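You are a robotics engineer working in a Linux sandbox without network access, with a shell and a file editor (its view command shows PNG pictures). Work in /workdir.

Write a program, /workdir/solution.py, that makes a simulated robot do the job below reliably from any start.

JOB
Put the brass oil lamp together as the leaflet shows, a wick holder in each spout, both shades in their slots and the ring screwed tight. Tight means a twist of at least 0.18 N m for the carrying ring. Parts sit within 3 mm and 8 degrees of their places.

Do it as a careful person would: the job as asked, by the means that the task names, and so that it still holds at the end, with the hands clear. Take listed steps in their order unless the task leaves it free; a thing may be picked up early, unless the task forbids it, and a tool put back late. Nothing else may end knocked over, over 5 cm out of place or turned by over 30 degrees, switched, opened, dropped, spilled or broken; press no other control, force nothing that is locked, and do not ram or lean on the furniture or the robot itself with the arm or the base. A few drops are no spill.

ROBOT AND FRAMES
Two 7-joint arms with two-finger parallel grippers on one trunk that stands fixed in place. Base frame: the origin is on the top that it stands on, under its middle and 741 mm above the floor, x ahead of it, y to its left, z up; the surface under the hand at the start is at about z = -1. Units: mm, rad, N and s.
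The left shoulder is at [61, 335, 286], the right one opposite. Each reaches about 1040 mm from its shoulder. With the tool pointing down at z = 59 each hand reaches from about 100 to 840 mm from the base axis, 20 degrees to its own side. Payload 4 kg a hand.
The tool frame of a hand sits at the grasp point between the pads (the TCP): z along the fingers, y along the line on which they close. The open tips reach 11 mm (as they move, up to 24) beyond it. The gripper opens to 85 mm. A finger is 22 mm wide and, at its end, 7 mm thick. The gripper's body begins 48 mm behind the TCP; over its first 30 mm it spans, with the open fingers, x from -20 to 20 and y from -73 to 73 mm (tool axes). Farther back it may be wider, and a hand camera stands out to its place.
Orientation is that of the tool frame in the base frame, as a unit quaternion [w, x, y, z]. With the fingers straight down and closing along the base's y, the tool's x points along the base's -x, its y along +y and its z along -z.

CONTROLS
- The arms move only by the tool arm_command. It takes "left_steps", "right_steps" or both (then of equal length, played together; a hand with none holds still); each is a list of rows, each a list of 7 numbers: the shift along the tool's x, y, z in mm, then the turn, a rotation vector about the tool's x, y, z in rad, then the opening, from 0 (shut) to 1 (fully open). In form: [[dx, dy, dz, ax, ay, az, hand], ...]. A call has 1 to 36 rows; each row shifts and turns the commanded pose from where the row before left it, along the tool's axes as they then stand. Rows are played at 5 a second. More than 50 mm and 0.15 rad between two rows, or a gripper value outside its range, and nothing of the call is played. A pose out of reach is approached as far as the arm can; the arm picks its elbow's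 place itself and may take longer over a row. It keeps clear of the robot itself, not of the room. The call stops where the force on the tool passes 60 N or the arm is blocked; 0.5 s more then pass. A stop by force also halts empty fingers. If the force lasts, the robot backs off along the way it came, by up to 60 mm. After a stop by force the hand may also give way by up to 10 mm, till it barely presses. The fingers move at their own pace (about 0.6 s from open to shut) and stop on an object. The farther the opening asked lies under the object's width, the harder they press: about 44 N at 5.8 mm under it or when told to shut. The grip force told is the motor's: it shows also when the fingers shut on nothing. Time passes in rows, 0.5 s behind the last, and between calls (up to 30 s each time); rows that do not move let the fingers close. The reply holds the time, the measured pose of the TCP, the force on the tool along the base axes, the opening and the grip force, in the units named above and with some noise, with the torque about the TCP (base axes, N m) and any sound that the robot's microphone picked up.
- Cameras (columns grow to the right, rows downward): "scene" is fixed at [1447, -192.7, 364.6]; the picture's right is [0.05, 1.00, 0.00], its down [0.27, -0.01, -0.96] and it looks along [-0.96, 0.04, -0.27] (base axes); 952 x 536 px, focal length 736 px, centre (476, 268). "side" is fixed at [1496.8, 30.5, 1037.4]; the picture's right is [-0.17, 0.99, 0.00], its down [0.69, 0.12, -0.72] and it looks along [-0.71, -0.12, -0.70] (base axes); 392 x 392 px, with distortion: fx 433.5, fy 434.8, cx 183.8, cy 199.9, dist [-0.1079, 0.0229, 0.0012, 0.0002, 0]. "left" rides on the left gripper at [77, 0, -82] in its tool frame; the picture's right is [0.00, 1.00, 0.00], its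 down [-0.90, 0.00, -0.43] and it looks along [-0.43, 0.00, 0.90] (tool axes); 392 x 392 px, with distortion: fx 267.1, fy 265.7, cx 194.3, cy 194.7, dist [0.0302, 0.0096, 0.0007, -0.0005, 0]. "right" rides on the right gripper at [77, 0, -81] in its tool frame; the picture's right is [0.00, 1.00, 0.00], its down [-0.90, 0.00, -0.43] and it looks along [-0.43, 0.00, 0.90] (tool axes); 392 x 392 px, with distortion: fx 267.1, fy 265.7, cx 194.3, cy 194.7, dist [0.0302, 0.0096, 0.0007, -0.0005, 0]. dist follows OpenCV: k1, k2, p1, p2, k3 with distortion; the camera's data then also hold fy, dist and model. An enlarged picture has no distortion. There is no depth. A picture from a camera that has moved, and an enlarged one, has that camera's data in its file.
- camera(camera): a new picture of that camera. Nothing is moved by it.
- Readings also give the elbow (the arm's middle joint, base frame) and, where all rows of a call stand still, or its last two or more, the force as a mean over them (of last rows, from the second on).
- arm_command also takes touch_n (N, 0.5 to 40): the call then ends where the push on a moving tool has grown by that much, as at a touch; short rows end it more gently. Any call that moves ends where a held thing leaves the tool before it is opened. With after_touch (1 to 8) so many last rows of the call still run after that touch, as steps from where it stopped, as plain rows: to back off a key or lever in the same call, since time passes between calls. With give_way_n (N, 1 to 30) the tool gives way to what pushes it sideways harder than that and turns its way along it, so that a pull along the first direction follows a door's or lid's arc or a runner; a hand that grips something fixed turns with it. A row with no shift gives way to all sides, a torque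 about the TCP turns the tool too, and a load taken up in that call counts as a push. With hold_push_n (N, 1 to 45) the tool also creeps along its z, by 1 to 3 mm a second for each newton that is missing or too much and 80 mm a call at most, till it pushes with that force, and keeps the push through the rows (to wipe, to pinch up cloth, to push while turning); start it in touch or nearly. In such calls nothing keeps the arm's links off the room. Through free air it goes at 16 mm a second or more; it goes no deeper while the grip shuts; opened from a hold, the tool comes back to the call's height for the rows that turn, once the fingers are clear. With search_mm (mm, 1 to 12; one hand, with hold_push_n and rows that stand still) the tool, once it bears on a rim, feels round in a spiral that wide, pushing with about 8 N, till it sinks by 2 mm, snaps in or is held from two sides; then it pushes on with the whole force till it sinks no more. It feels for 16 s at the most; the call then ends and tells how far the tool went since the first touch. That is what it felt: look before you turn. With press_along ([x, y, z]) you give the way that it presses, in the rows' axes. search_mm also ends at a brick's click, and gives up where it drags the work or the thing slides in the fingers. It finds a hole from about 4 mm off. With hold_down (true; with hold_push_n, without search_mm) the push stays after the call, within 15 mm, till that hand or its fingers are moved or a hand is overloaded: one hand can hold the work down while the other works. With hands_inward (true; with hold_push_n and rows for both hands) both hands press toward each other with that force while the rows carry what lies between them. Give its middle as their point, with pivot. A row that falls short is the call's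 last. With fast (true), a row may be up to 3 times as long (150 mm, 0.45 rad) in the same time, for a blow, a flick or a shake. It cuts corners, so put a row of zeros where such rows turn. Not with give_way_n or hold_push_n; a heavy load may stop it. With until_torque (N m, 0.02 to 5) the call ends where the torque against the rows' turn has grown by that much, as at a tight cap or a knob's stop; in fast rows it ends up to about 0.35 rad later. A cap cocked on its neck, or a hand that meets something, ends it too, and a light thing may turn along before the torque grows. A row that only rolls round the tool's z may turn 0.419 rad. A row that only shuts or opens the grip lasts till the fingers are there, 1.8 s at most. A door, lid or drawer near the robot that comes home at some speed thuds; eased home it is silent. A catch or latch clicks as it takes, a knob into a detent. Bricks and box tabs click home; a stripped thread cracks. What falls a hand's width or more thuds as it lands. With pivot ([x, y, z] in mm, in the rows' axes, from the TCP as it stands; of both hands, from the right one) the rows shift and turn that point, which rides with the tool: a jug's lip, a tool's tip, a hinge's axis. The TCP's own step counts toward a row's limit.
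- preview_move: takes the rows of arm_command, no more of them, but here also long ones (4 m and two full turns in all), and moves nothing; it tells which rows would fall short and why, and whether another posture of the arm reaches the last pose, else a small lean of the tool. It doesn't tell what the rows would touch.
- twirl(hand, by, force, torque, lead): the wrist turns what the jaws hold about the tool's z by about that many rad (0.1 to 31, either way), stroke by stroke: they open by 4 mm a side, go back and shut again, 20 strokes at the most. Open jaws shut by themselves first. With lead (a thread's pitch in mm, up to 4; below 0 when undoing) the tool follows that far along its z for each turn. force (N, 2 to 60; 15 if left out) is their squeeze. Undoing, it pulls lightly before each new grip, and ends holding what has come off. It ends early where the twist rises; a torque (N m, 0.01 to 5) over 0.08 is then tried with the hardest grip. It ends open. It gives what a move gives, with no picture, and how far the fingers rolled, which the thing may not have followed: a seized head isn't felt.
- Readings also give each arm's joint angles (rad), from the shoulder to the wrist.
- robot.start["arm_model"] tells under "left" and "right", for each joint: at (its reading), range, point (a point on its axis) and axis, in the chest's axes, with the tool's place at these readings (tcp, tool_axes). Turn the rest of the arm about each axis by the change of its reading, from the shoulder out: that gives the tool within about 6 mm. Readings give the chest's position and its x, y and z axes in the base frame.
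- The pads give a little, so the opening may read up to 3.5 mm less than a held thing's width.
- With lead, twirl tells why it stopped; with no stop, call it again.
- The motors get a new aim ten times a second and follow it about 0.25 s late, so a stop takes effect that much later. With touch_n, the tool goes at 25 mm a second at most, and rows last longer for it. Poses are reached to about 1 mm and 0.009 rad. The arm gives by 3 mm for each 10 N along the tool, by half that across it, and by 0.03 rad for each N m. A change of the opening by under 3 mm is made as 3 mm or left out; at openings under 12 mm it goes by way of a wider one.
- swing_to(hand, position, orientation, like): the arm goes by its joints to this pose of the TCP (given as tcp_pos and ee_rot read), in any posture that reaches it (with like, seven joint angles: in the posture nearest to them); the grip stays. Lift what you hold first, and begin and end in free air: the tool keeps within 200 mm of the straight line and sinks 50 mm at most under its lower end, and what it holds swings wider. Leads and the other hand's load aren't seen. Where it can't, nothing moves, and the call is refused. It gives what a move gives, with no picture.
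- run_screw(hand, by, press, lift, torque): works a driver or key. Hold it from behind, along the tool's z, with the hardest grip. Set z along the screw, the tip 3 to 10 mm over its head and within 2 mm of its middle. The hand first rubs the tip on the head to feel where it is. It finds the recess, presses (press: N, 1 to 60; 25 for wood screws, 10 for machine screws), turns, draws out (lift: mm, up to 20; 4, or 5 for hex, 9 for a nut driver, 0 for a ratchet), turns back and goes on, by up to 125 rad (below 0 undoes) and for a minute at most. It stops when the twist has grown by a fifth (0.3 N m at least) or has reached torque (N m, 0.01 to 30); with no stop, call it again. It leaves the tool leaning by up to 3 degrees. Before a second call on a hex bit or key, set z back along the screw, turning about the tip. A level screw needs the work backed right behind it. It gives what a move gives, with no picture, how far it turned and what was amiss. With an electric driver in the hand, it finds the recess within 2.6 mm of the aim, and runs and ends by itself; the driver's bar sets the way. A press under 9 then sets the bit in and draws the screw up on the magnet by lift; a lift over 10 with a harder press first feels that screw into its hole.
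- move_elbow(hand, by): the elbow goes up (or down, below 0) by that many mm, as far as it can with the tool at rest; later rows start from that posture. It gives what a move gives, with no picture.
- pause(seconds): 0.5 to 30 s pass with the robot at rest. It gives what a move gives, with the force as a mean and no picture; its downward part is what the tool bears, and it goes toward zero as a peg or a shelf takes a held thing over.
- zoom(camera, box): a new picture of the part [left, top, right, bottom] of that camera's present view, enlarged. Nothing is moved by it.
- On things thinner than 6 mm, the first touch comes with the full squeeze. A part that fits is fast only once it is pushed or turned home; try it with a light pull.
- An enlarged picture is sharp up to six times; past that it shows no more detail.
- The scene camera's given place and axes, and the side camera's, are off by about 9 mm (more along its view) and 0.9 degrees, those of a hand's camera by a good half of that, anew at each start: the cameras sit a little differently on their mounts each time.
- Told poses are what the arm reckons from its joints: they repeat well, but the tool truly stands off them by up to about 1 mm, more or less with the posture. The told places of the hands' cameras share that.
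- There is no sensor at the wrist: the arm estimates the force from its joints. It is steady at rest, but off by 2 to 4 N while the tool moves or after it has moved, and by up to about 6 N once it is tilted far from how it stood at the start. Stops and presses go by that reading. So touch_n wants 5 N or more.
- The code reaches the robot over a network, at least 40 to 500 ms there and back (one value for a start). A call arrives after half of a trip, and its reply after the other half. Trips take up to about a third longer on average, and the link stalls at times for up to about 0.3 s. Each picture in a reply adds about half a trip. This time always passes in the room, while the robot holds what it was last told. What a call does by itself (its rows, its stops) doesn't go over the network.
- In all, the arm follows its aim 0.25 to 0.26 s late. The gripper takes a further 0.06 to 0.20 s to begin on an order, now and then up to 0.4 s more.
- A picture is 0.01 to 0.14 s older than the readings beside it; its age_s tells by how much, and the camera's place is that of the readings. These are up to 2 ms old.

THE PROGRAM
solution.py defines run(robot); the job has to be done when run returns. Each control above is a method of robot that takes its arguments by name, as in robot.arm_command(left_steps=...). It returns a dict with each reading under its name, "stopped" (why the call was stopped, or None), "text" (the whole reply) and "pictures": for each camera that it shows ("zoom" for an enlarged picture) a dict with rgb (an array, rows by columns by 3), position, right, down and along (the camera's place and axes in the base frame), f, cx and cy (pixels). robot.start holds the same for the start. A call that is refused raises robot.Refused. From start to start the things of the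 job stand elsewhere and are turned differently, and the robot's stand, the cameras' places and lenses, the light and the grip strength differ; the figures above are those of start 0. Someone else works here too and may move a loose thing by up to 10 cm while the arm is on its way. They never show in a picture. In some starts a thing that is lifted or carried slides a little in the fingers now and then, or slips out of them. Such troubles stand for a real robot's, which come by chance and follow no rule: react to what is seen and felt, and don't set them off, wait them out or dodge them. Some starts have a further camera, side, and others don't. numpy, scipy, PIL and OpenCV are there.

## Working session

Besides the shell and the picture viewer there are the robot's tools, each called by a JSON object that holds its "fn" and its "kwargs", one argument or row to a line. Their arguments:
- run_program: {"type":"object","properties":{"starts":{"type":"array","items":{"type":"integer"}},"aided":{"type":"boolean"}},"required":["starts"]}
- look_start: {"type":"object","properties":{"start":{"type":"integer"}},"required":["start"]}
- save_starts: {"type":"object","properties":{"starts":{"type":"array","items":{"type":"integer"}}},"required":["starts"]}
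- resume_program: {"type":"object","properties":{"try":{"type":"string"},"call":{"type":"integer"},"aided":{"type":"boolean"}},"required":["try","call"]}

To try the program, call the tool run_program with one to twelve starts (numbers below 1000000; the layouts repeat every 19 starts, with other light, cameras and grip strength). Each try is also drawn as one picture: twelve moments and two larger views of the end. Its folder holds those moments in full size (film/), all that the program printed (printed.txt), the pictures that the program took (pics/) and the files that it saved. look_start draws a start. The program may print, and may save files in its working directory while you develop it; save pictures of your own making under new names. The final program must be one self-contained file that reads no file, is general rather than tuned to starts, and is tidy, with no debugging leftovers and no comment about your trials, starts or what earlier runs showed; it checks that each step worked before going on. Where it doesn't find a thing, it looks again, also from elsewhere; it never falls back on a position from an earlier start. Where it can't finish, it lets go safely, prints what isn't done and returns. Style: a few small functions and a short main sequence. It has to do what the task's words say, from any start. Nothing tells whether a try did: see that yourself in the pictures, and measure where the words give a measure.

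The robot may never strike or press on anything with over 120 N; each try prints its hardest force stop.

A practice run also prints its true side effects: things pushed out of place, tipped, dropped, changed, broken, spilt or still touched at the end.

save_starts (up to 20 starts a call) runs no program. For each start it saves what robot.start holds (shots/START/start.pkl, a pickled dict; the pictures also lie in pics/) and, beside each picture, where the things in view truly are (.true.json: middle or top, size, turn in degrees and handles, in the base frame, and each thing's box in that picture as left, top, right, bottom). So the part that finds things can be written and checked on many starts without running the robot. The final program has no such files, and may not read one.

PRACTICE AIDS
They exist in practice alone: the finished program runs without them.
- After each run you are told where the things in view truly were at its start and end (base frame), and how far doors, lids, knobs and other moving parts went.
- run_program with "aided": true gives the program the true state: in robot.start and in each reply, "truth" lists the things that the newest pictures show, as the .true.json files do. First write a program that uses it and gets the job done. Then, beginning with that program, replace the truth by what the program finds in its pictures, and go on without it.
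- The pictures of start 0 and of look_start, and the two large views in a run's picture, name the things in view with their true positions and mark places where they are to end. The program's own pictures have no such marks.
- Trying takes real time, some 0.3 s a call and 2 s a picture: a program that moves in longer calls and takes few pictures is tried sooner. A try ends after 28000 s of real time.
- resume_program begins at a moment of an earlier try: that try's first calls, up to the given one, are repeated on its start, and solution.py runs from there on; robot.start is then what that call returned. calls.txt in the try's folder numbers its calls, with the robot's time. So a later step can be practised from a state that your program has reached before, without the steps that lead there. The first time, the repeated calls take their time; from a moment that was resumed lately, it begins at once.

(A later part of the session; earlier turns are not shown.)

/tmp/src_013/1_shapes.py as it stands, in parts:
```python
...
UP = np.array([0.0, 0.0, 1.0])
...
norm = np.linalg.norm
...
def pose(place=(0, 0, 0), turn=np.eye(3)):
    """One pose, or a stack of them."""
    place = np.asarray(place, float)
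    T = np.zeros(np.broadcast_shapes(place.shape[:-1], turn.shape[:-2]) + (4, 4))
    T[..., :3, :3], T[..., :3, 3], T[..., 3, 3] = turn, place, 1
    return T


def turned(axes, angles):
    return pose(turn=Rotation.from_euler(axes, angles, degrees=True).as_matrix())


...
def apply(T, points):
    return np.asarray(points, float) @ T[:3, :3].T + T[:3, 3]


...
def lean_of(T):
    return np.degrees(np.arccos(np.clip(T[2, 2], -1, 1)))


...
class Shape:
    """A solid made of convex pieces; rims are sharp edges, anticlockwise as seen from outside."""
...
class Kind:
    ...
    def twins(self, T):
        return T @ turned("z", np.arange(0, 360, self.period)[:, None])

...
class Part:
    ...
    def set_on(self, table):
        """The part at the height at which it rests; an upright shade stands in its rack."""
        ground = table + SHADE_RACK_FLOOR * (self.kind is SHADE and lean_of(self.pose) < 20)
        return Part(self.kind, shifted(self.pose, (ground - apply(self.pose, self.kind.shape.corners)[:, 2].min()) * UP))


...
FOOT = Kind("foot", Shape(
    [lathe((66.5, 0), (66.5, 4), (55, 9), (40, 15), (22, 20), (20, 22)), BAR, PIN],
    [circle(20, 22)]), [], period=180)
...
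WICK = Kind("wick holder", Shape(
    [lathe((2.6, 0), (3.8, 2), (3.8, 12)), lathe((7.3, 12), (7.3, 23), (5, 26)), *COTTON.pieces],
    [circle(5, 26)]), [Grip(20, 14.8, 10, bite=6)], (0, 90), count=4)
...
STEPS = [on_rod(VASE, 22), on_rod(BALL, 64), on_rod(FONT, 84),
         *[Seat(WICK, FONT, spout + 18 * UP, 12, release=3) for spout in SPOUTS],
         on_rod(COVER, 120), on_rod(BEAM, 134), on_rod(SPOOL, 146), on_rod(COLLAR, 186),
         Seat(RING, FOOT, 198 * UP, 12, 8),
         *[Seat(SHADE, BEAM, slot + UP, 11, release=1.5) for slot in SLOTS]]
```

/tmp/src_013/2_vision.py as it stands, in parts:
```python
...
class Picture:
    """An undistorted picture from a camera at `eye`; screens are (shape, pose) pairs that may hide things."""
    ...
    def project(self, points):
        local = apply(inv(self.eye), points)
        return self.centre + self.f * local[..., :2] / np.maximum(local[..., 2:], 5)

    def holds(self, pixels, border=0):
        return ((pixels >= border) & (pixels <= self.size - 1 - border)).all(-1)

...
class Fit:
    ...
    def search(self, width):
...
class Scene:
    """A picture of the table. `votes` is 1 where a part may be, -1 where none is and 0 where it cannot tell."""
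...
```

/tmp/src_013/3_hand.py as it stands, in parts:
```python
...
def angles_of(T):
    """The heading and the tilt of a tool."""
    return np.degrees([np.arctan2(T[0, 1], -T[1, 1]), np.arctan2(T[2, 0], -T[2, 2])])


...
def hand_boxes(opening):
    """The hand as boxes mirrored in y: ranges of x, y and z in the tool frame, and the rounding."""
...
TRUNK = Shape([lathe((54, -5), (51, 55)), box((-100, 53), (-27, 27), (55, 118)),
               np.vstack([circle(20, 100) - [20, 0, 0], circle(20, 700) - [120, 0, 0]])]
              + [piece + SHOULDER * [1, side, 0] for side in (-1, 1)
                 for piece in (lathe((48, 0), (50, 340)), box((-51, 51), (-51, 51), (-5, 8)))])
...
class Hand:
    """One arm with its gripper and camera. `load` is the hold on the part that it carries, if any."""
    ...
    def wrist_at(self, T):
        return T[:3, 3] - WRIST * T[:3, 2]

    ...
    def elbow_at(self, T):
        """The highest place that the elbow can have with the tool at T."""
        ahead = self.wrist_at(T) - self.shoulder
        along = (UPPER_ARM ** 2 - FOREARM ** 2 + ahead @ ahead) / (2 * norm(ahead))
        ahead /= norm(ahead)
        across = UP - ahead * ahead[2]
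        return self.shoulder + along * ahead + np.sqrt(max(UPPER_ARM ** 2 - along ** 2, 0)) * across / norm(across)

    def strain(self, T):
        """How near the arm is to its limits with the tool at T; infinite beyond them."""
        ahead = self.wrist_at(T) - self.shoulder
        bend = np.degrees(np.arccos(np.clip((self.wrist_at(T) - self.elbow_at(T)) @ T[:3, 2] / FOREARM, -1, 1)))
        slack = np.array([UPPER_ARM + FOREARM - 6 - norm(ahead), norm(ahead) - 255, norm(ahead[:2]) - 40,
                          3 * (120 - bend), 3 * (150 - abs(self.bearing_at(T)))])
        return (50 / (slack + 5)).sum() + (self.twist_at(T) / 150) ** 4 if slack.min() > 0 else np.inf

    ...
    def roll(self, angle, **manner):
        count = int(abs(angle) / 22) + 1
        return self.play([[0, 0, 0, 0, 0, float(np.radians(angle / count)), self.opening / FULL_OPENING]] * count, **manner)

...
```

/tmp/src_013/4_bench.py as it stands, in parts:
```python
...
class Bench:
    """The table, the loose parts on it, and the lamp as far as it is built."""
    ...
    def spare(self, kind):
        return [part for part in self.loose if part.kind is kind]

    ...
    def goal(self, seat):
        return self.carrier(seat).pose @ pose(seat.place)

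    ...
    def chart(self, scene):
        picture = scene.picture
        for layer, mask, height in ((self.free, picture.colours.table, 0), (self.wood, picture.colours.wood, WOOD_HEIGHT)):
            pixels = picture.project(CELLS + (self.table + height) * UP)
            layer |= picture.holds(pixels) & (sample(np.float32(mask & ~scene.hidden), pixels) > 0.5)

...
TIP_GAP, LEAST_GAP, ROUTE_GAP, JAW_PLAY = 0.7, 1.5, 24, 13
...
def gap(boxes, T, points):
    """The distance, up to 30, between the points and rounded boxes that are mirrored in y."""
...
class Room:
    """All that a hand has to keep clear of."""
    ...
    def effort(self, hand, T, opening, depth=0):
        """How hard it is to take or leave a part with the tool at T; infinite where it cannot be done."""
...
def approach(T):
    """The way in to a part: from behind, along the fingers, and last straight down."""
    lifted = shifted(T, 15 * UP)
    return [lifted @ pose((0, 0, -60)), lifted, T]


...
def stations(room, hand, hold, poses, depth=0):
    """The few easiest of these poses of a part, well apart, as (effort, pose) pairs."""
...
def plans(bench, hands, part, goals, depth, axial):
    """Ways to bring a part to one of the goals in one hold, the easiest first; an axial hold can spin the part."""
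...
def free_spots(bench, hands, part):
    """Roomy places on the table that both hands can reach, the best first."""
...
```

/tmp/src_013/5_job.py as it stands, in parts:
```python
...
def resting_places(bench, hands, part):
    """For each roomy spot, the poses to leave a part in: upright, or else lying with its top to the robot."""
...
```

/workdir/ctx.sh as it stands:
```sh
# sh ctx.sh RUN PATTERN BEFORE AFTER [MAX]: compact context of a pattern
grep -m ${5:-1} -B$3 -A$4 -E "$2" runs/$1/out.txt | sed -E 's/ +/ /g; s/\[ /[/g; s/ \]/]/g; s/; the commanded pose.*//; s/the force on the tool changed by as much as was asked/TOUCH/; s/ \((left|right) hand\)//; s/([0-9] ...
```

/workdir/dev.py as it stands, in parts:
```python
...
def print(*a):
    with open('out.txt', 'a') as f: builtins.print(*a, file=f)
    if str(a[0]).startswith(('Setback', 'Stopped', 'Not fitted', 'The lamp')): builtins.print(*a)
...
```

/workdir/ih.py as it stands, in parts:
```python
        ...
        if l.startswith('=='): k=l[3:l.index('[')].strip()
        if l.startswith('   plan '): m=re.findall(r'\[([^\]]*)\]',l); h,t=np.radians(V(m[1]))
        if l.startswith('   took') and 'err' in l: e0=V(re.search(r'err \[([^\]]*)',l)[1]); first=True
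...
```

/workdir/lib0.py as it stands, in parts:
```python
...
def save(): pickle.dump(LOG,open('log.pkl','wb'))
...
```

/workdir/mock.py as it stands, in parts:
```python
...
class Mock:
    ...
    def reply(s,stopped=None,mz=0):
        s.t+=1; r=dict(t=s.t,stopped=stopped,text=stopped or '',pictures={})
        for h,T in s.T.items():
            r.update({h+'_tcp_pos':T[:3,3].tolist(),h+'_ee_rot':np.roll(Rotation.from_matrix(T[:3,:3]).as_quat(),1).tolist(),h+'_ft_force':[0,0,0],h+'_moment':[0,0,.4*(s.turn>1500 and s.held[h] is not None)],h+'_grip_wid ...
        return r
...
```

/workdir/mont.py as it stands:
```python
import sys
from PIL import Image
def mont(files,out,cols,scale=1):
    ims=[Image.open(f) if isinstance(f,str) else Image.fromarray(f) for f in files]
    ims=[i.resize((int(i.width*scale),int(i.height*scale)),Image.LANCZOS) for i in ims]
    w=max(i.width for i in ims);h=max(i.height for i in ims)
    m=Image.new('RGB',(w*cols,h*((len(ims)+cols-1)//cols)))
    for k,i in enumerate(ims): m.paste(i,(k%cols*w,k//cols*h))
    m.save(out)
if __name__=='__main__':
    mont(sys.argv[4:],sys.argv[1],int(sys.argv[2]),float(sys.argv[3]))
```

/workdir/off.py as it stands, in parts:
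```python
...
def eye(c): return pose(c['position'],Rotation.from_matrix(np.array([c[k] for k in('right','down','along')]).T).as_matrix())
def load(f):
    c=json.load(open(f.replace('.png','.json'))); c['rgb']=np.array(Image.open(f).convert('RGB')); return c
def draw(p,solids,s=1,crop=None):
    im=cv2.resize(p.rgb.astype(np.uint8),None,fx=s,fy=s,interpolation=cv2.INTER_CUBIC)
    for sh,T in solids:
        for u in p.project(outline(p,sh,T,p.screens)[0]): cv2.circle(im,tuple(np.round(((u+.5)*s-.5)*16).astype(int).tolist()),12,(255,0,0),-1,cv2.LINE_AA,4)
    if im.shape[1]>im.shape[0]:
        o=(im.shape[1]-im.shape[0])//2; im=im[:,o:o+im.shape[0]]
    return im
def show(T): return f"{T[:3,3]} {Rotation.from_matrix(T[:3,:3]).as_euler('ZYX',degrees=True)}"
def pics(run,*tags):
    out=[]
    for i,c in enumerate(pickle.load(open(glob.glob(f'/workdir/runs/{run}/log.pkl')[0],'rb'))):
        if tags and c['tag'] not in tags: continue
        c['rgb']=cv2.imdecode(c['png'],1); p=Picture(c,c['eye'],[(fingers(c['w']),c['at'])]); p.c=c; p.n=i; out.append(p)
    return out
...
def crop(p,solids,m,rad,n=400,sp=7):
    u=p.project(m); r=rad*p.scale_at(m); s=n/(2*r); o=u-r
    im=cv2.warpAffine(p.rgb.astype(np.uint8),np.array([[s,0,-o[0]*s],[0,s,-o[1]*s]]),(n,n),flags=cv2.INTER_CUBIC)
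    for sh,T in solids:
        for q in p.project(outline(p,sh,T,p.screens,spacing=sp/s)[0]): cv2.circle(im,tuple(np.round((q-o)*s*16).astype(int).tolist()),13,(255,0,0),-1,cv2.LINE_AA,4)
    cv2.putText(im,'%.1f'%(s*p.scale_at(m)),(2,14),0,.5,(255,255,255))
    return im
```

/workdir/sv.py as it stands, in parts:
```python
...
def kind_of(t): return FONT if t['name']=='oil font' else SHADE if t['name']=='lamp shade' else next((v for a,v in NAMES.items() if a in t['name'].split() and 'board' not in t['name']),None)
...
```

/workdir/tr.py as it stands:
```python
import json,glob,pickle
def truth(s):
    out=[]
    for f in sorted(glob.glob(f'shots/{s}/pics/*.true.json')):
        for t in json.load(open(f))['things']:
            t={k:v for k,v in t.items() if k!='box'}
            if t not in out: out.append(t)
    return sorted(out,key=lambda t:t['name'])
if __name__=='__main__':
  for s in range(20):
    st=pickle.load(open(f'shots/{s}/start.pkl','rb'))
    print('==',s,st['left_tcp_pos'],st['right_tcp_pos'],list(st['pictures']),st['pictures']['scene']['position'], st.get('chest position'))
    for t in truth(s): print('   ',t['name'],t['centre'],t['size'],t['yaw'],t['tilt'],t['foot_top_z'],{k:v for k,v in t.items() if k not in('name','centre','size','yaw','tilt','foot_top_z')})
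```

```bash
cd /workdir && grep -A8 -m1 "^#406" runs/013_start10/out.txt | sed -E 's/ +/ /g' | cut -c1-260; awk '/^#406/{f=1} f' runs/013_start10/out.txt | grep -o -E "\(row [0-9]+: [^(;]*" | sort | uniq -c | sort -rn | head; grep -c preview runs/013_start*/out.txt | tr '\n' ' '; grep -h preview runs/013_start*/out.txt | grep -o -E "\(row [0-9]+: [^(;]*" | sed -E 's/.*: //' | sort | uniq -c | sort -rn | head -8; python -c "
import pickle,numpy as np
s=pickle.load(open('shots/0/start.pkl','rb')); m=s['arm_model']['right']
for k,v in m.items():
    if k=='joints':
        for j in v: print(j)
    else: print(k,v)
print(s['arm_model'].keys())"
```

```text
#406 t598.8 let_go r [412.4 92.1 71.4] [ 155.2 -62.98 -168.48] w 52.4 F [0.7, 3.9, -2.1] Mz 0.33 q [ 0.4 1.6 -0.7 0.3 -0.1 2.1 2.1]
== carrying ring [340. 110. -5.12] [75. 0. 0.] cpu 63 call 406
 plans 16
#407 preview 14 right hand would fall short: row 1 (row 1: joint 6 at its end (1 is at the shoulder); short by 84.0 mm and 0.035 rad; another posture of the arm reaches the last pose)
#408 preview 14 right hand would fall short: row 1, 2, 3, 4, 5, 6, 7, 8, 9 (row 1: joint 6 at its end (1 is at the shoulder); short by 82.0 mm and 0.035 rad; another posture of the arm reaches the last pose)
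#409 preview 14 right hand would fall short: row 1 (row 1: joint 6 at its end (1 is at the shoulder); short by 84.0 mm and 0.035 rad; another posture of the arm reaches the last pose)
#410 preview 12 right hand would fall short: row 1 (row 1: joint 6 at its end (1 is at the shoulder); short by 90.0 mm and 0.035 rad; another posture of the arm reaches the last pose)
#411 preview 12 right hand would fall short: row 1, 2, 3, 4, 5, 6, 7, 8, 9 (row 1: joint 6 at its end (1 is at the shoulder); short by 20.0 mm and 0.035 rad; another posture of the arm reaches the last pose)
#412 preview 12 right hand would fall short: row 1 (row 1: joint 6 at its end (1 is at the shoulder); short by 90.0 mm and 0.035 rad; another posture of the arm reaches the last pose)
   1152 (row 1: joint 6 at its end 
runs/013_start1/out.txt:5 runs/013_start10/out.txt:1157 runs/013_start11/out.txt:0 runs/013_start13/out.txt:0 runs/013_start19/out.txt:5 runs/013_start2/out.txt:0 runs/013_start3/out.txt:0 runs/013_start5/out.txt:0 runs/013_start6/out.txt:4 runs/013_start7/out.txt:0 runs/013_start8/out.txt:0 runs/013_start9/out.txt:0    1159 joint 6 at its end 
     10 joint 6, 7 at its end 
      1 joint 7 at its end 
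      1 joint 4 at its end 
at [-0.73775, 0.73269, -1.505, 1.65928, 0.73705, 1.45962, 2.2965]
range [[-3.05433, 3.05433], [-2.19911, 2.19911], [-3.05433, 3.05433], [0.03491, 2.53073], [-3.05433, 3.05433], [-2.04204, 2.04204], [-3.05433, 3.05433]]
point [[60.0, -330.0, -128.3], [56.4, -334.0, 0.0], [156.2, -433.3, 156.4], [257.1, -524.5, 317.1], [391.6, -366.2, 298.5], [461.5, -287.5, 286.9], [461.6, -287.3, 119.4]]
axis [[0.0, 0.0, 1.0], [0.6726, 0.74, 0.0], [-0.4949, 0.4499, -0.7434], [-0.5047, 0.5477, 0.6674], [-0.6609, -0.7425, 0.1096], [-0.747, 0.6648, -0.0009], [-0.0015, -0.0004, 1.0]]
slides [False, False, False, False, False, False, False]
tcp [461.9, -287.2, -22.6]
tool_axes [[-1.0, 0.0014, -0.0015], [0.0014, 1.0, 0.0004], [0.0015, 0.0004, -1.0]]
dict_keys(['left', 'right'])
```

```bash
cd /workdir && sh ctx.sh 013_start6 "did not get to" 12 8; awk '/did not get to/{f=1} f' runs/013_start6/out.txt | grep -E "^==|plans|plan " | sed -E 's/ +/ /g' | cut -c1-80 | tr '\n' ';' | cut -c1-900; echo; sh ctx.sh 012_start6 "put_down" 12 0; cat sv.py | head -30
```

```text
#214 t333.1 lower r [353.2 -96.5 135.1] [69.2 -9.9 -179.9] w 14.8 F [0.1, 0.3, 4.0]
 home True [-0.0 0.0 0.3]
#215 t334.2 stay r [353.1 -96.5 135.] [68.7 -9.9 -179.8] w 28.4 F [-0.7, 0.8, 2.2]
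#217 t336.2 let_go r [349.9 -106.4 209.7] [69.1 -9.9 -179.7] w 28.4 F [0.9, 1.2, -1.9]
 sits wick holder True [0.3 0.1 1.4] [-0.1 -0.9 0.1] err [0.2 0.3 -1.2] true yaw -49.0 tilt 0 pic 57 q [0.9 0.9 0.9 0.9]
== wick holder [90.5 -66.8 1.7] [164.3 0. 90.3] cpu 42 call 218
 plans 3
#222 t345.1 set_out r [114.7 17.8 61.7] [-105.7 -60.3 179.7] w 28.4 F [2.9, -0.8, 0.6]
 plan right take [-105.6 60.3] leave [99.2 -30.] w 14.8 [4. -0. 36.9]
#225 t347.4 take r [102.6 -8.8 44.9] [-106.5 -61.1 -179.4] w 28.4 F [1.9, 2.3, -1.3]
#227 t350.0 take r [94.9 -33.4 19.5] [-105.6 -61.3 179.6] w 28.4 F [1.9, -0.9, -0.9] right hand out of reach, approached as far as the arm can: row 9 (row 9: the arm would meet the robot's body; short
#229 t351.9 take r [110.1 17. 60.9] [-105.7 -61.2 179.5] w 28.4 F [2.1, -0.3, -1.2]
 !! take the hand did not get to the wick holder
 !! advance the hand did not get to the wick holder
Setback: the hand did not get to the wick holder.
#230 preview 12 right hand would fall short: row 10, 11 (row 10: joint 6, 7 at its end (1 is at the shoulder); short by 38.0 mm and 0.0 rad; another posture of the arm reaches the last pose)
#231 preview 12 right hand would fall short: row 7, 8, 9, 10, 11, 12 (row 7: joint 6, 7 at its end (1 is at the shoulder); short by 49.0 mm and 0.0 rad; another posture of the arm reaches the last pos
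#232 preview 12 right hand would fall short: row 1, 10, 11, 12 (row 1: joint 6 at its end (1 is at the shoulder); short by 19.0 mm and 0.07 rad; another posture of the arm reaches the last pose)
#233 preview 12 right hand would fall short: row 1 (row 1: joint 6 at its end (1 is at the shoulder); short by 19.0 mm and 0.07 rad; another posture of the arm reaches the last pose)
#235 t356.0 travel r [149.8 -70.1 359.2] [-106.4 -30.6 -179.7] w 28.4 F [2.0, 0.7, -0.9]
#236 t357.3 stay r [149.8 -70. 359.] [-106.5 -30.7 -179.7] w 85.3 F [2.4, 0.8, -1.1]
== wick holder [ 85.82 -66.99 1.57] [163.7 -0. 89.96] cpu 45 call 241; plans 0; plans 0; plans 0; plans 0; plans 0; plans 0; plans 0; plans 0; plans 0; plans 0; plans 0; plans 0; plans 0; plans 0; plans 0; plans 0; plans 0; plans 0; plans 0; plans 0; plans 0; plans 318; plan right take [165. 15.] leave [150. 15.] w 31.5 [-4.83 -0. 26.34];== wick holder [ 85.82 -66.99 1.57] [163.7 -0. 89.96] cpu 51 call 261; plans 0; plans 0; plans 0; plans 0; plans 0; plans 0; plans 0; plans 0; plans 0; plans 0; plans 0; plans 518; plan left take [30. 15.] leave [30. 15.] w 31.5 [-4.83 -0. 26.34];== wick holder [ 85.82 -66.99 1.57] [163.7 -0. 89.96] cpu 63 call 323; plans 0; plans 0; plans 0; plans 0; plans 0; plans 0; plans 0; plans 0; plans 0; plans 0; plans 0; plans 0; plans 0; plans 0; plans 0; plans 0; plans 0; plans 0; plans 0; plans 0; plans 0; plans 23; plan left take [-106.11 55.4 ] leave [ 75. 

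 plans 1
#213 t319.3 travel r [339.8 -94.1 360.5] [-2.5 -10.2 -179.6] w 27.7 F [1.4, 1.7, -2.4]
#214 t323.1 swing r [379.5 -560.8 379.2] [-29.8 -0.2 179.9] w 27.7 F [1.0, 1.1, 0.5]
#218 t329.0 set_out l [83.7 -79.4 91.8] [-106.9 25.1 179.9] w 27.7 F [1.2, -0.4, 1.0]
 plan left take [-106.7 -24.9] leave [-165. 65.] w 14.8 [-12.3 -0. 29.0]
#221 t330.8 take l [85.1 -66.5 64.7] [-104.8 24.8 -179.9] w 27.7 F [0.0, 1.2, 2.2]
#223 t333.9 take l [89.1 -54.4 22.] [-105.0 24.8 -179.9] w 27.7 F [-0.6, -1.7, 2.1]
#224 t335.0 stay l [89.5 -54.5 22.1] [-104.9 24.8 -179.8] w 14.8 F [-0.3, -1.9, 2.4]
#225 t337.3 take l [81.6 -79.3 92.3] [-105.0 24.9 179.9] w 14.8 F [0.3, -0.1, -0.5]
 took [94.9 -31.9 1.2] [-99.0 89.9 5.9] err [-0.8 -1.8 -1.7] true yaw 164.0 tilt 90 pic 59 q [0.7]
#227 t342.6 travel l [220.9 -24.8 36.6] [-164.8 -65.3 179.9] w 14.8 F [1.8, -0.2, 1.1]
 in hand moved [0.8 -0.6 0.5] [-0.0 2.8 -0.1] err [0.8 -0.5 2.4] true yaw 161.0 tilt 179 pic 60 q [0.4 0.5 0.6 0.6 0.6 0.5 0.6]
#230 t344.6 put_down l [220.1 -24.2 26.2] [-164.9 -62.1 -179.7] w 14.8 F [1.6, 0.8, 0.6]
"""replay of surveys: python sv.py RUNPREFIX starts..."""
import sys
from off import *
from tr import truth
NAMES=dict(foot=FOOT,vase=VASE,ball=BALL,wick=WICK,cover=COVER,arm=BEAM,spool=SPOOL,collar=COLLAR,ring=RING)
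def kind_of(t): return FONT if t['name']=='oil font' else SHADE if t['name']=='lamp shade' else next((v for a,v in NAMES.items() if a in t['name'].split() and 'board' not in t['name']),None)
def state(b,tr):
    out=''
    for t in tr:
        out+='#' if any(p.kind is kind_of(t) and norm(p.middle[:2]-t['centre'][:2])<12 for p in b.loose+b.lamp) else '.'
    return out+' '+str([(p.kind.name[:5],*p.middle[:2].round().astype(int).tolist(),round(lean_of(p.pose))) for p in b.loose if not any(p.kind is kind_of(t) and norm(p.middle[:2]-t['centre'][:2])<12 for t in tr)])
if __name__=='__main__':
  for s in sys.argv[2:]:
    tr=[t for t in truth(int(s)%19) if kind_of(t)]; b=Bench(); last=''; hist=[]
    for p in pics(f'{sys.argv[1]}_start{s}'):
        if p.c['tag']=='take': break
        if p.c['tag']!='look_around': continue
        p.screens.append((TRUNK,pose()))
        if p.f<600 and not p.c['fits']:
            sc=Scene(p,b.table); b.loose=[q for q in b.loose if not sc.lacks(q)]; o='O'
        else: b.study(p); o='z'
        hist.append((p,o,state(b,tr)))
    print(s,hist[-1][2])
    for i,t in enumerate(tr):
        if hist[-1][2][i]=='.': print('   ',t['name'],t['centre'],' '.join(f"{o}{p.n}{st[i]}" for p,o,st in hist if p.holds(p.project(t['centre']))))
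```

```bash
cd /workdir && cat > /tmp/v.py <<'EOF'
exec(open('/workdir/off.py').read())
P=pics('013_start6'); ims=[]
for p in P:
    if p.c['tag']=='look_around' and p.holds(p.project([91,-48,3]),60): print(p.n,round(p.f),end='; ')
tk=[p for p in P if p.c['tag']=='take'][6]
ov=[p for p in P if p.c['tag']=='look_around' and p.n>tk.n][0]
ims=[cv2.resize(tk.rgb.astype(np.uint8),(450,450)),crop(ov,[(TRUNK,pose())],np.array([91,-48,3.]),200,450)]
Image.fromarray(np.hstack(ims)).save('/tmp/m.png')
from tr import truth
for s in range(19): print(s,[(t['name'][:6],t['centre'][:2],t['yaw']) for t in truth(s) if t['tilt']>20 and 'leaf' not in t['name']])
EOF
python /tmp/v.py
```

```text
11 805; 12 271; 14 850; 32 271; 59 271; 62 692; 63 685; 69 271; 70 765; 89 271; 90 733; 98 271; 101 918; 114 271; 122 271; 123 271; 140 271; 0 [('carryi', [388.0, 69.0], -34.0)]
1 [('carryi', [305.0, 317.0], -137.0)]
2 [('carryi', [498.0, 82.0], 176.0)]
3 [('carryi', [192.0, 248.0], -83.0)]
4 [('carryi', [390.0, -135.0], -76.0)]
5 [('carryi', [290.0, 151.0], -10.0)]
6 [('carryi', [260.0, 198.0], 164.0), ('wick h', [91.0, -48.0], 164.0)]
7 [('carryi', [364.0, 167.0], -29.0)]
8 [('carryi', [295.0, 123.0], -29.0)]
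9 [('carryi', [185.0, 284.0], -146.0)]
10 [('carryi', [64.0, 215.0], -57.0)]
11 [('carryi', [388.0, 97.0], 2.0)]
12 [('carryi', [177.0, 126.0], 62.0)]
13 [('carryi', [195.0, 202.0], 37.0)]
14 [('carryi', [342.0, 27.0], 9.0)]
15 [('carryi', [334.0, 114.0], -133.0)]
16 [('carryi', [222.0, 298.0], -81.0)]
17 [('carryi', [291.0, 213.0], 146.0)]
18 [('carryi', [390.0, 14.0], 30.0)]
```

View /tmp/m.png

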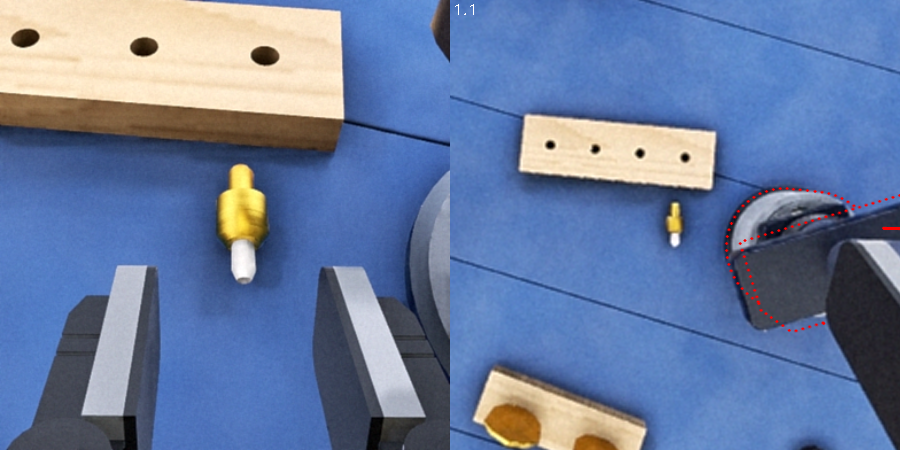

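```bash
cd /workdir && cat > pl.py <<'EOF'
"""offline bench from a run's overview pictures and the truth"""
from sv import *
def bench_of(run,s):
    b=Bench(); tr=truth(s%19); b.table=[t for t in tr if 'foot' in t['name']][0]['centre'][2]-105
    fn=f'/tmp/chart_{s%19}.pkl'
    if os.path.exists(fn): b.free,b.wood=pickle.load(open(fn,'rb'))
    else:
        for p in pics(f'{run}_start{s}'):
            if p.c['tag']=='take': break
            if p.c['tag']=='look_around' and p.f<300: p.screens.append((TRUNK,pose())); b.chart(Scene(p,b.table))
        pickle.dump((b.free,b.wood),open(fn,'wb'))
    for t in tr:
        k=kind_of(t)
        if k:
            p=Part(k,pose(t['centre'])@turned('z',t['yaw'])@turned('x',min(k.leans,key=lambda l:abs(l-t['tilt'])))@pose(-k.shape.bounds[0,4:6].mean()*UP)).set_on(b.table)
            if k is FOOT: b.foot=p
            else: b.loose.append(p)
    return b
def upto(b,n,keep=None):
    for seat in STEPS[:n]:
        b.loose.remove([p for p in b.spare(seat.kind) if p is not keep][0]); b.fitted[seat]=Part(seat.kind,b.goal(seat))
def hands_of(s=0):
    r=SimpleNamespace(start=pickle.load(open(f'/workdir/shots/{s}/start.pkl','rb'))); H=[Hand(r,'left'),Hand(r,'right')]
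    for h in H: put(h,h.rest)
    return H
def put(h,T): h.reply={h.side+'_tcp_pos':T[:3,3],h.side+'_ee_rot':np.roll(Rotation.from_matrix(T[:3,:3]).as_quat(),1)}
EOF
cat > /tmp/p.py <<'EOF'
import sys; sys.path.insert(0,'/workdir')
from pl import *
b=bench_of('013',6); w=[p for p in b.spare(WICK) if lean_of(p.pose)>45][0]; upto(b,6,w); H=hands_of()
print(show(w.pose),w.middle)
room=Room(b,w); names='pad finger inner outer palm heel link plug cam body mount wrist'.split()
for hold in holds(w,b.table):
    for tw in w.kind.twins(w.pose):
        T=tw@hold.tool
        if abs(T[2,1])<.25 and -52<angles_of(T)[1]<72 and round(angles_of(T)[1])%10==0:
            bx=hand_boxes(hold.width+JAW_PLAY); g=[min(gap(bx[i:i+1],S,room.points) for S in approach(T)) for i in range(len(bx))]
            print(angles_of(T).round(),round(angles_of(hold.tool)[1]),round(hold.cost,1),names[np.argmin(g)],round(min(g),1),[round(h.strain(T),1) for h in H])
EOF
python /tmp/p.py
```

```text
[ 85.9  -65.78   2.3 ] [164.   0.  90.] [ 91.18 -47.38   2.3 ]
[-106.  -50.] -140 15.1 wrist -55.0 [np.float64(1.6), inf]
[-106.  -40.] -130 14.1 wrist -55.0 [np.float64(1.3), inf]
[-106.  -30.] -120 13.1 wrist -12.6 [np.float64(1.1), inf]
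[-106.  -20.] -110 12.1 heel 9.2 [np.float64(1.0), inf]
[-106.  -10.] -100 11.1 heel -2.7 [np.float64(1.0), inf]
[-106.    0.] -90 10.0 link -5.0 [np.float64(1.1), np.float64(3.7)]
[-106.   10.] -80 9.1 link -4.8 [np.float64(1.3), np.float64(3.0)]
[-106.   20.] -70 8.1 link -6.0 [np.float64(2.4), np.float64(2.8)]
[-106.   30.] -60 7.1 link -6.0 [inf, np.float64(2.8)]
[-106.   40.] -50 6.1 link -6.0 [inf, np.float64(2.9)]
[-106.   50.] -40 5.1 link -4.8 [inf, np.float64(3.0)]
[-106.   60.] -30 4.1 link 0.9 [inf, np.float64(3.2)]
[ 74. -50.] 40 3.1 link -4.8 [inf, np.float64(1.2)]
[ 74. -40.] 50 4.1 link -6.0 [inf, np.float64(1.1)]
[ 74. -30.] 60 5.1 link -6.0 [inf, np.float64(1.0)]
[ 74. -20.] 70 6.1 link -6.0 [np.float64(3.4), np.float64(1.1)]
[ 74. -10.] 80 7.1 link -4.8 [np.float64(2.5), np.float64(1.2)]
[74.  0.] 90 8.0 link -5.0 [np.float64(2.4), np.float64(2.0)]
[74. 10.] 100 9.1 heel -2.7 [np.float64(2.4), inf]
[74. 20.] 110 10.1 heel 9.2 [np.float64(2.5), inf]
[74. 30.] 120 11.1 wrist -12.6 [np.float64(2.6), inf]
[74. 40.] 130 12.1 wrist -55.0 [np.float64(2.8), inf]
[74. 50.] 140 13.1 wrist -55.0 [np.float64(3.1), inf]
[74. 60.] 150 14.1 wrist -55.0 [np.float64(4.0), inf]
```

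{"fn": "save_starts", "kwargs": {
  "starts": [25,44]
}}

```text
shots/25: start.pkl, pics/000_scene.true.json, pics/000_right.true.json, pics/000_left.true.json, pics/000_side.true.json
shots/44: start.pkl, pics/000_scene.true.json, pics/000_right.true.json, pics/000_left.true.json, pics/000_side.true.json
```

```bash
cd /workdir && python - <<'EOF'
from tr import truth
for s in (6,25,44): print(s,[(t['name'][:6],t['centre'],t['yaw'],t['tilt']) for t in truth(s) if 'wick' in t['name'] or 'ring' in t['name']])
exec(open('/workdir/off.py').read())
ims=[]
for s,cam in ((6,'scene'),(1,'scene'),(6,'side'),(0,'side')):
    try: c=load(f'shots/{s}/pics/000_{cam}.png')
    except Exception: continue
    p=Picture(c,eye(c)); ims.append(crop(p,[(Shape(TRUNK.pieces[:3]),pose())],np.array([0,0,120.]),170,330,12))
P=pics('013_start6'); ims=ims[:2]+[crop(P[i],[(Shape(TRUNK.pieces[:3]),pose())],np.array([0,0,80.]),120,330,12) for i in (12,32)]
Image.fromarray(np.hstack(ims)).save('/tmp/m.png')
EOF
```

```text
6 [('carryi', [260.0, 198.0, 3.0], 164.0, 101), ('wick h', [91.0, -48.0, 3.0], 164.0, 90), ('wick h', [290.0, -24.0, 14.0], 58.0, 0), ('wick h', [454.0, -65.0, 14.0], 57.0, 0), ('wick h', [326.0, 166.0, 14.0], -43.0, 0)]
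25 [('carryi', [260.0, 198.0, -1.0], 164.0, 101), ('wick h', [91.0, -48.0, -2.0], 164.0, 90), ('wick h', [290.0, -24.0, 9.0], 58.0, 0), ('wick h', [454.0, -65.0, 9.0], 57.0, 0), ('wick h', [326.0, 166.0, 9.0], -43.0, 0)]
44 [('carryi', [260.0, 198.0, 1.0], 164.0, 101), ('wick h', [91.0, -48.0, 0.0], 164.0, 90), ('wick h', [290.0, -24.0, 11.0], 58.0, 0), ('wick h', [454.0, -65.0, 11.0], 57.0, 0), ('wick h', [326.0, 166.0, 11.0], -43.0, 0)]
```

View /tmp/m.png

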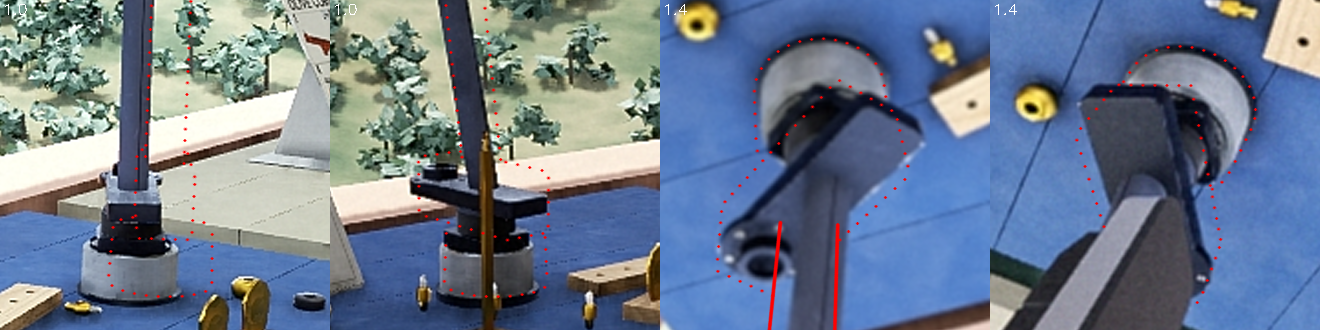

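```bash
cd /workdir && cat > /tmp/p.py <<'EOF'
import sys; sys.path.insert(0,'/workdir')
from pl import *
b=bench_of('013',6); w=[p for p in b.spare(WICK) if lean_of(p.pose)>45][0]; upto(b,6,w); H=hands_of(); h=H[0]
room=Room(b,w)
for hold in holds(w,b.table):
    for tw in w.kind.twins(w.pose):
        T=tw@hold.tool
        if abs(T[2,1])<.25 and 100<abs(angles_of(hold.tool)[1])<119 and abs(angles_of(T)[1])<60:
            bx=hand_boxes(hold.width+JAW_PLAY)
            print(angles_of(T).round(),[round(gap(bx,S,room.points),1) for S in approach(T)],[round(room.tree.query(np.linspace(h.wrist_at(S), h.elbow_at(S), 5))[0].min()) for S in approach(T)],room.effort(h,T,28))
print(free_spots(b,H,w))
print([len(plans(b,H,w,g,5,False)) for g in resting_places(b,H,w)])
print([(t['name'],t['size']) for s in (3,10,13) for t in truth(s) if 'bl' in t['name'] or 'board' in t['name']])
P=[p for p in pics('013_start5','take')][-5:]
Image.fromarray(np.hstack([cv2.resize(p.rgb.astype(np.uint8),(300,300)) for p in P[::4]]+[crop(p,[],np.array([468,-252,8.]),100,300) for p in pics('013_start5','look_around')[-40:] if p.f>600 and norm(p.project([468,-252,8])-p.size/2)<100][:3])).save('/tmp/m.png')
EOF
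python /tmp/p.py | sed 's/np.float64//g'
```

```text
[-106.  -25.] [(19.3), (13.2), (11.2)] [87, 106, 106] 3.2615782103184205
[-106.  -20.] [(23.0), (9.7), (10.0)] [118, 130, 129] 3.4965357924403238
[-106.  -15.] [(16.5), (3.2), (2.3)] [133, 132, 132] 8.894479677083108
[74. 15.] [(16.5), (3.2), (2.3)] [133, 132, 132] 10.30461087377276
[74. 20.] [(23.0), (9.7), (10.0)] [118, 130, 129] 4.942482655192052
[74. 25.] [(19.3), (13.2), (11.2)] [87, 106, 106] 4.738901553430254
[array([200., -30.,   0.]), array([120.,  30.,   0.]), array([380., 110.,   0.]), array([480.,  50.,   0.]), array([280., -30.,   0.])]
[0, 0, 0, 0, 0, 0, 0, 0, 0, 0]
[('shade block', [140.0, 44.0, 16.0]), ('shade block', [140.0, 44.0, 16.0])]
```

View /tmp/m.png

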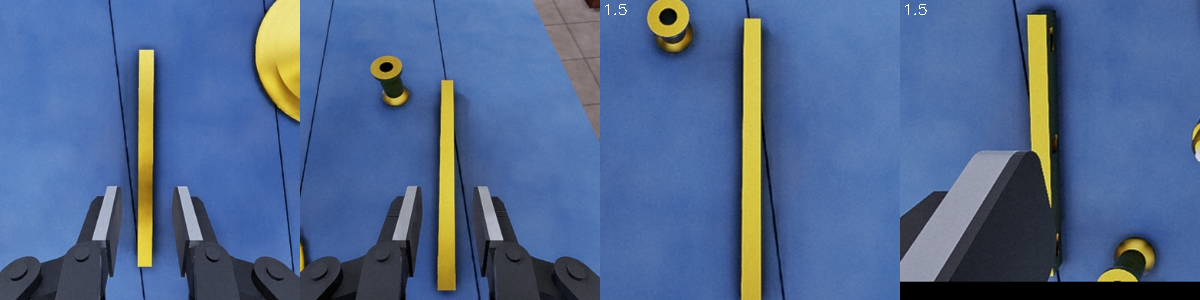

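```bash
cd /workdir && cat > /tmp/p.py <<'EOF'
import sys; sys.path.insert(0,'/workdir')
from pl import *
b=bench_of('013',6); w=[p for p in b.spare(WICK) if lean_of(p.pose)>45][0]; upto(b,6,w); H=hands_of(); h=H[0]
room=Room(b,w); G=list(resting_places(b,H,w))
for hold in holds(w,b.table):
    if round(abs(angles_of(hold.tool)[1]))==110:
        for g in G[5:]: print([(angles_of(T@hold.tool).round().tolist(),round(room.effort(h,T@hold.tool,28,5),1)) for T in g[::3]])
        print(len(stations(room,h,hold,w.kind.twins(w.pose))))
ims=[]
for s in (5,2,3):
    p=[p for p in pics(f'013_start{s}','take') if p.c['fits'][-1][0]=='BEAM'][0]; T=p.c['fits'][-1][1]
    x=min((-72,72),key=lambda x:norm((apply(T,(x,0,0))-p.eye[:3,3])[:2])); ims.append(crop(p,[],apply(T,(x,0,12)),20,250))
p=[p for p in pics('013_start5','look_around')[-40:] if p.f>600 and norm(p.project([468,-252,8])-p.size/2)<100][1]
ims.append(crop(p,[],np.array([468-29,-252+66,8.]),25,250)); ims.append(crop(p,[],np.array([468+29,-252-66,8.]),25,250))
Image.fromarray(np.hstack(ims)).save('/tmp/m.png')
EOF
python /tmp/p.py | sed 's/np.float64//g'
```

```text
[([-102.0, -77.0], inf), ([-57.0, -77.0], inf), ([-12.0, -77.0], inf)]
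[([-102.0, -77.0], inf), ([-57.0, -77.0], inf), ([-12.0, -77.0], inf)]
[([-102.0, -77.0], inf), ([-57.0, -77.0], inf), ([-12.0, -77.0], inf)]
[([-102.0, -77.0], inf), ([-57.0, -77.0], inf), ([-12.0, -77.0], inf)]
[([-102.0, -77.0], inf), ([-57.0, -77.0], inf), ([-12.0, -77.0], inf)]
1
[([-168.0, 77.0], inf), ([-123.0, 77.0], inf), ([-78.0, 77.0], inf)]
[([-168.0, 77.0], inf), ([-123.0, 77.0], inf), ([-78.0, 77.0], inf)]
[([-168.0, 77.0], inf), ([-123.0, 77.0], inf), ([-78.0, 77.0], inf)]
[([-168.0, 77.0], inf), ([-123.0, 77.0], inf), ([-78.0, 77.0], inf)]
[([-168.0, 77.0], inf), ([-123.0, 77.0], inf), ([-78.0, 77.0], inf)]
1
```

View /tmp/m.png

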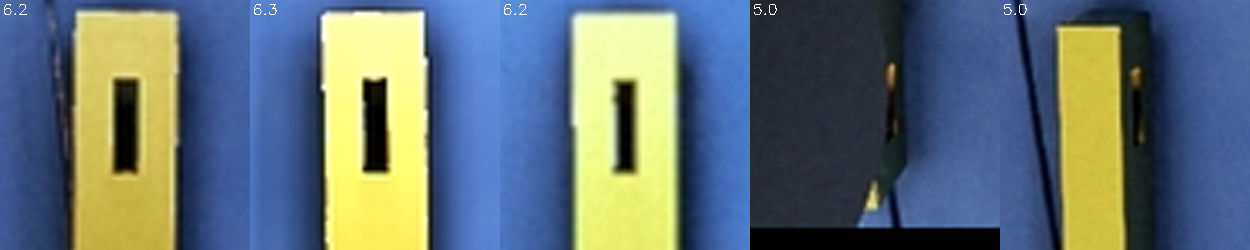

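```bash
cd /workdir && cat > sb.py <<'EOF'
"""pictures at setbacks in take: python sb.py RUNGLOB"""
import sys,re
from sv import *
ims=[]
for d in sorted(glob.glob(f'/workdir/runs/{sys.argv[1]}')):
    L=open(d+'/out.txt').read().split('\n'); P=None
    for i,l in enumerate(L):
        if l.startswith('=='): head=l
        if l.startswith('   plan '): pl=l
        m=re.match(r'#\d+ t([\d.]+)',l)
        if m: t=float(m[1])
        if l.startswith('   !! take') and re.search('longer|as it was',l):
            P=P or pics(d.split('/')[-1],'take'); p=min(P,key=lambda p:abs(p.c['t']-t)); F=p.c['fits']
            c=np.array(re.search(r'\[([^\]]*)',head)[1].split(),float); tr=sorted([q for q in p.c['truth'] or [] if kind_of(q)],key=lambda q:norm(c-q['centre']))[:1]
            print(d[-11:],p.n,re.sub(' +',' ',head[:head.index('cpu')]+pl[7:pl.index('leave')]),l[-9:],[(f[0],show(f[1]),round(float(f[2]),2)) for f in F[-1:]],[(q['name'],q['centre'],q['yaw'],q['tilt']) for q in tr])
            ims.append(cv2.resize(draw(p,[(globals()[f[0]].shape,f[1]) for f in F[-1:] if isinstance(globals().get(f[0]),Kind)]),(280,280),interpolation=cv2.INTER_AREA))
while len(ims)%4: ims.append(ims[0]*0)
if ims: Image.fromarray(np.vstack([np.hstack(ims[i:i+4]) for i in range(0,min(len(ims),12),4)])).save('/tmp/m.png')
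EOF
python sb.py '013*' | sed -E 's/ +/ /g; s/([0-9]\.[0-9])[0-9]/\1/g'
```

```text
/013_start1 92 == wick holder [ 9.8 -88.2 -9.5] [ 0. -0. -0.] left take [-75. -10.] as it was [('WICK', '[ 6.8 -88.2 -9.5] [-0. -0. -0.]', 0.8)] [('wick holder', [7.0, -88.0, 10.0], -37.0, 0)]
/013_start1 140 == shade [156.5 152.7 -4.4] [106.6 -0.2 0.6] right take [106.6 0.2] as it was [('SHADE', '[155.5 150.8 -4.4] [103.8 -0.1 1.7]', 0.6)] [('lamp shade', [152.0, 154.0, 31.0], 107.0, 0)]
013_start19 83 == shade [279.6 63. 0.3] [165.8 -0.1 2.4] right take [-14.1 -0.1] as it was [('SHADE', '[278.5 60.2 0.5] [168.2 -0.2 5.7]', 0.7)] [('lamp shade', [279.0, 65.0, 35.0], 164.0, 0)]
/013_start7 45 == font [ 667.6 -238.1 -9.8] [29.5 -0. 0. ] right take [29.5 35. ] ger there [('WICK', '[ 660.8 -293.6 -2.5] [-58.9 0. 89.9]', 0.5)] [('oil font', [708.0, -314.0, 9.0], -150.0, 0)]
/013_start7 88 == shade [250.6 142.5 -4.7] [139.8 -0.4 2.4] right take [139.8 0.4 ] as it was [('SHADE', '[254.2 142.6 -4.6] [137.0 -0.3 -2.8]', 0.4)] [('lamp shade', [248.0, 138.0, 30.0], 138.0, 12)]
/013_start8 60 == wick holder [76.5 -4.1 -9.2] [ 0. -0. 0.] left take [-180. 20.] as it was [('WICK', '[80.4 -5.6 -9.2] [0. 0. 0.]', 0.3)] [('wick holder', [73.0, -4.0, 10.0], -162.0, 0)]
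/013_start9 60 == font cover [ 593.9 -145.4 -10.5] [0. 0. 0.] left take [-45. 30.] ger there [('SHADE', '[ 620.4 -138.4 -3.6 ] [109.2 -1.5 19.8]', 0.6)] [('font cover', [650.0, -135.0, -3.0], 83.0, 0)]
```

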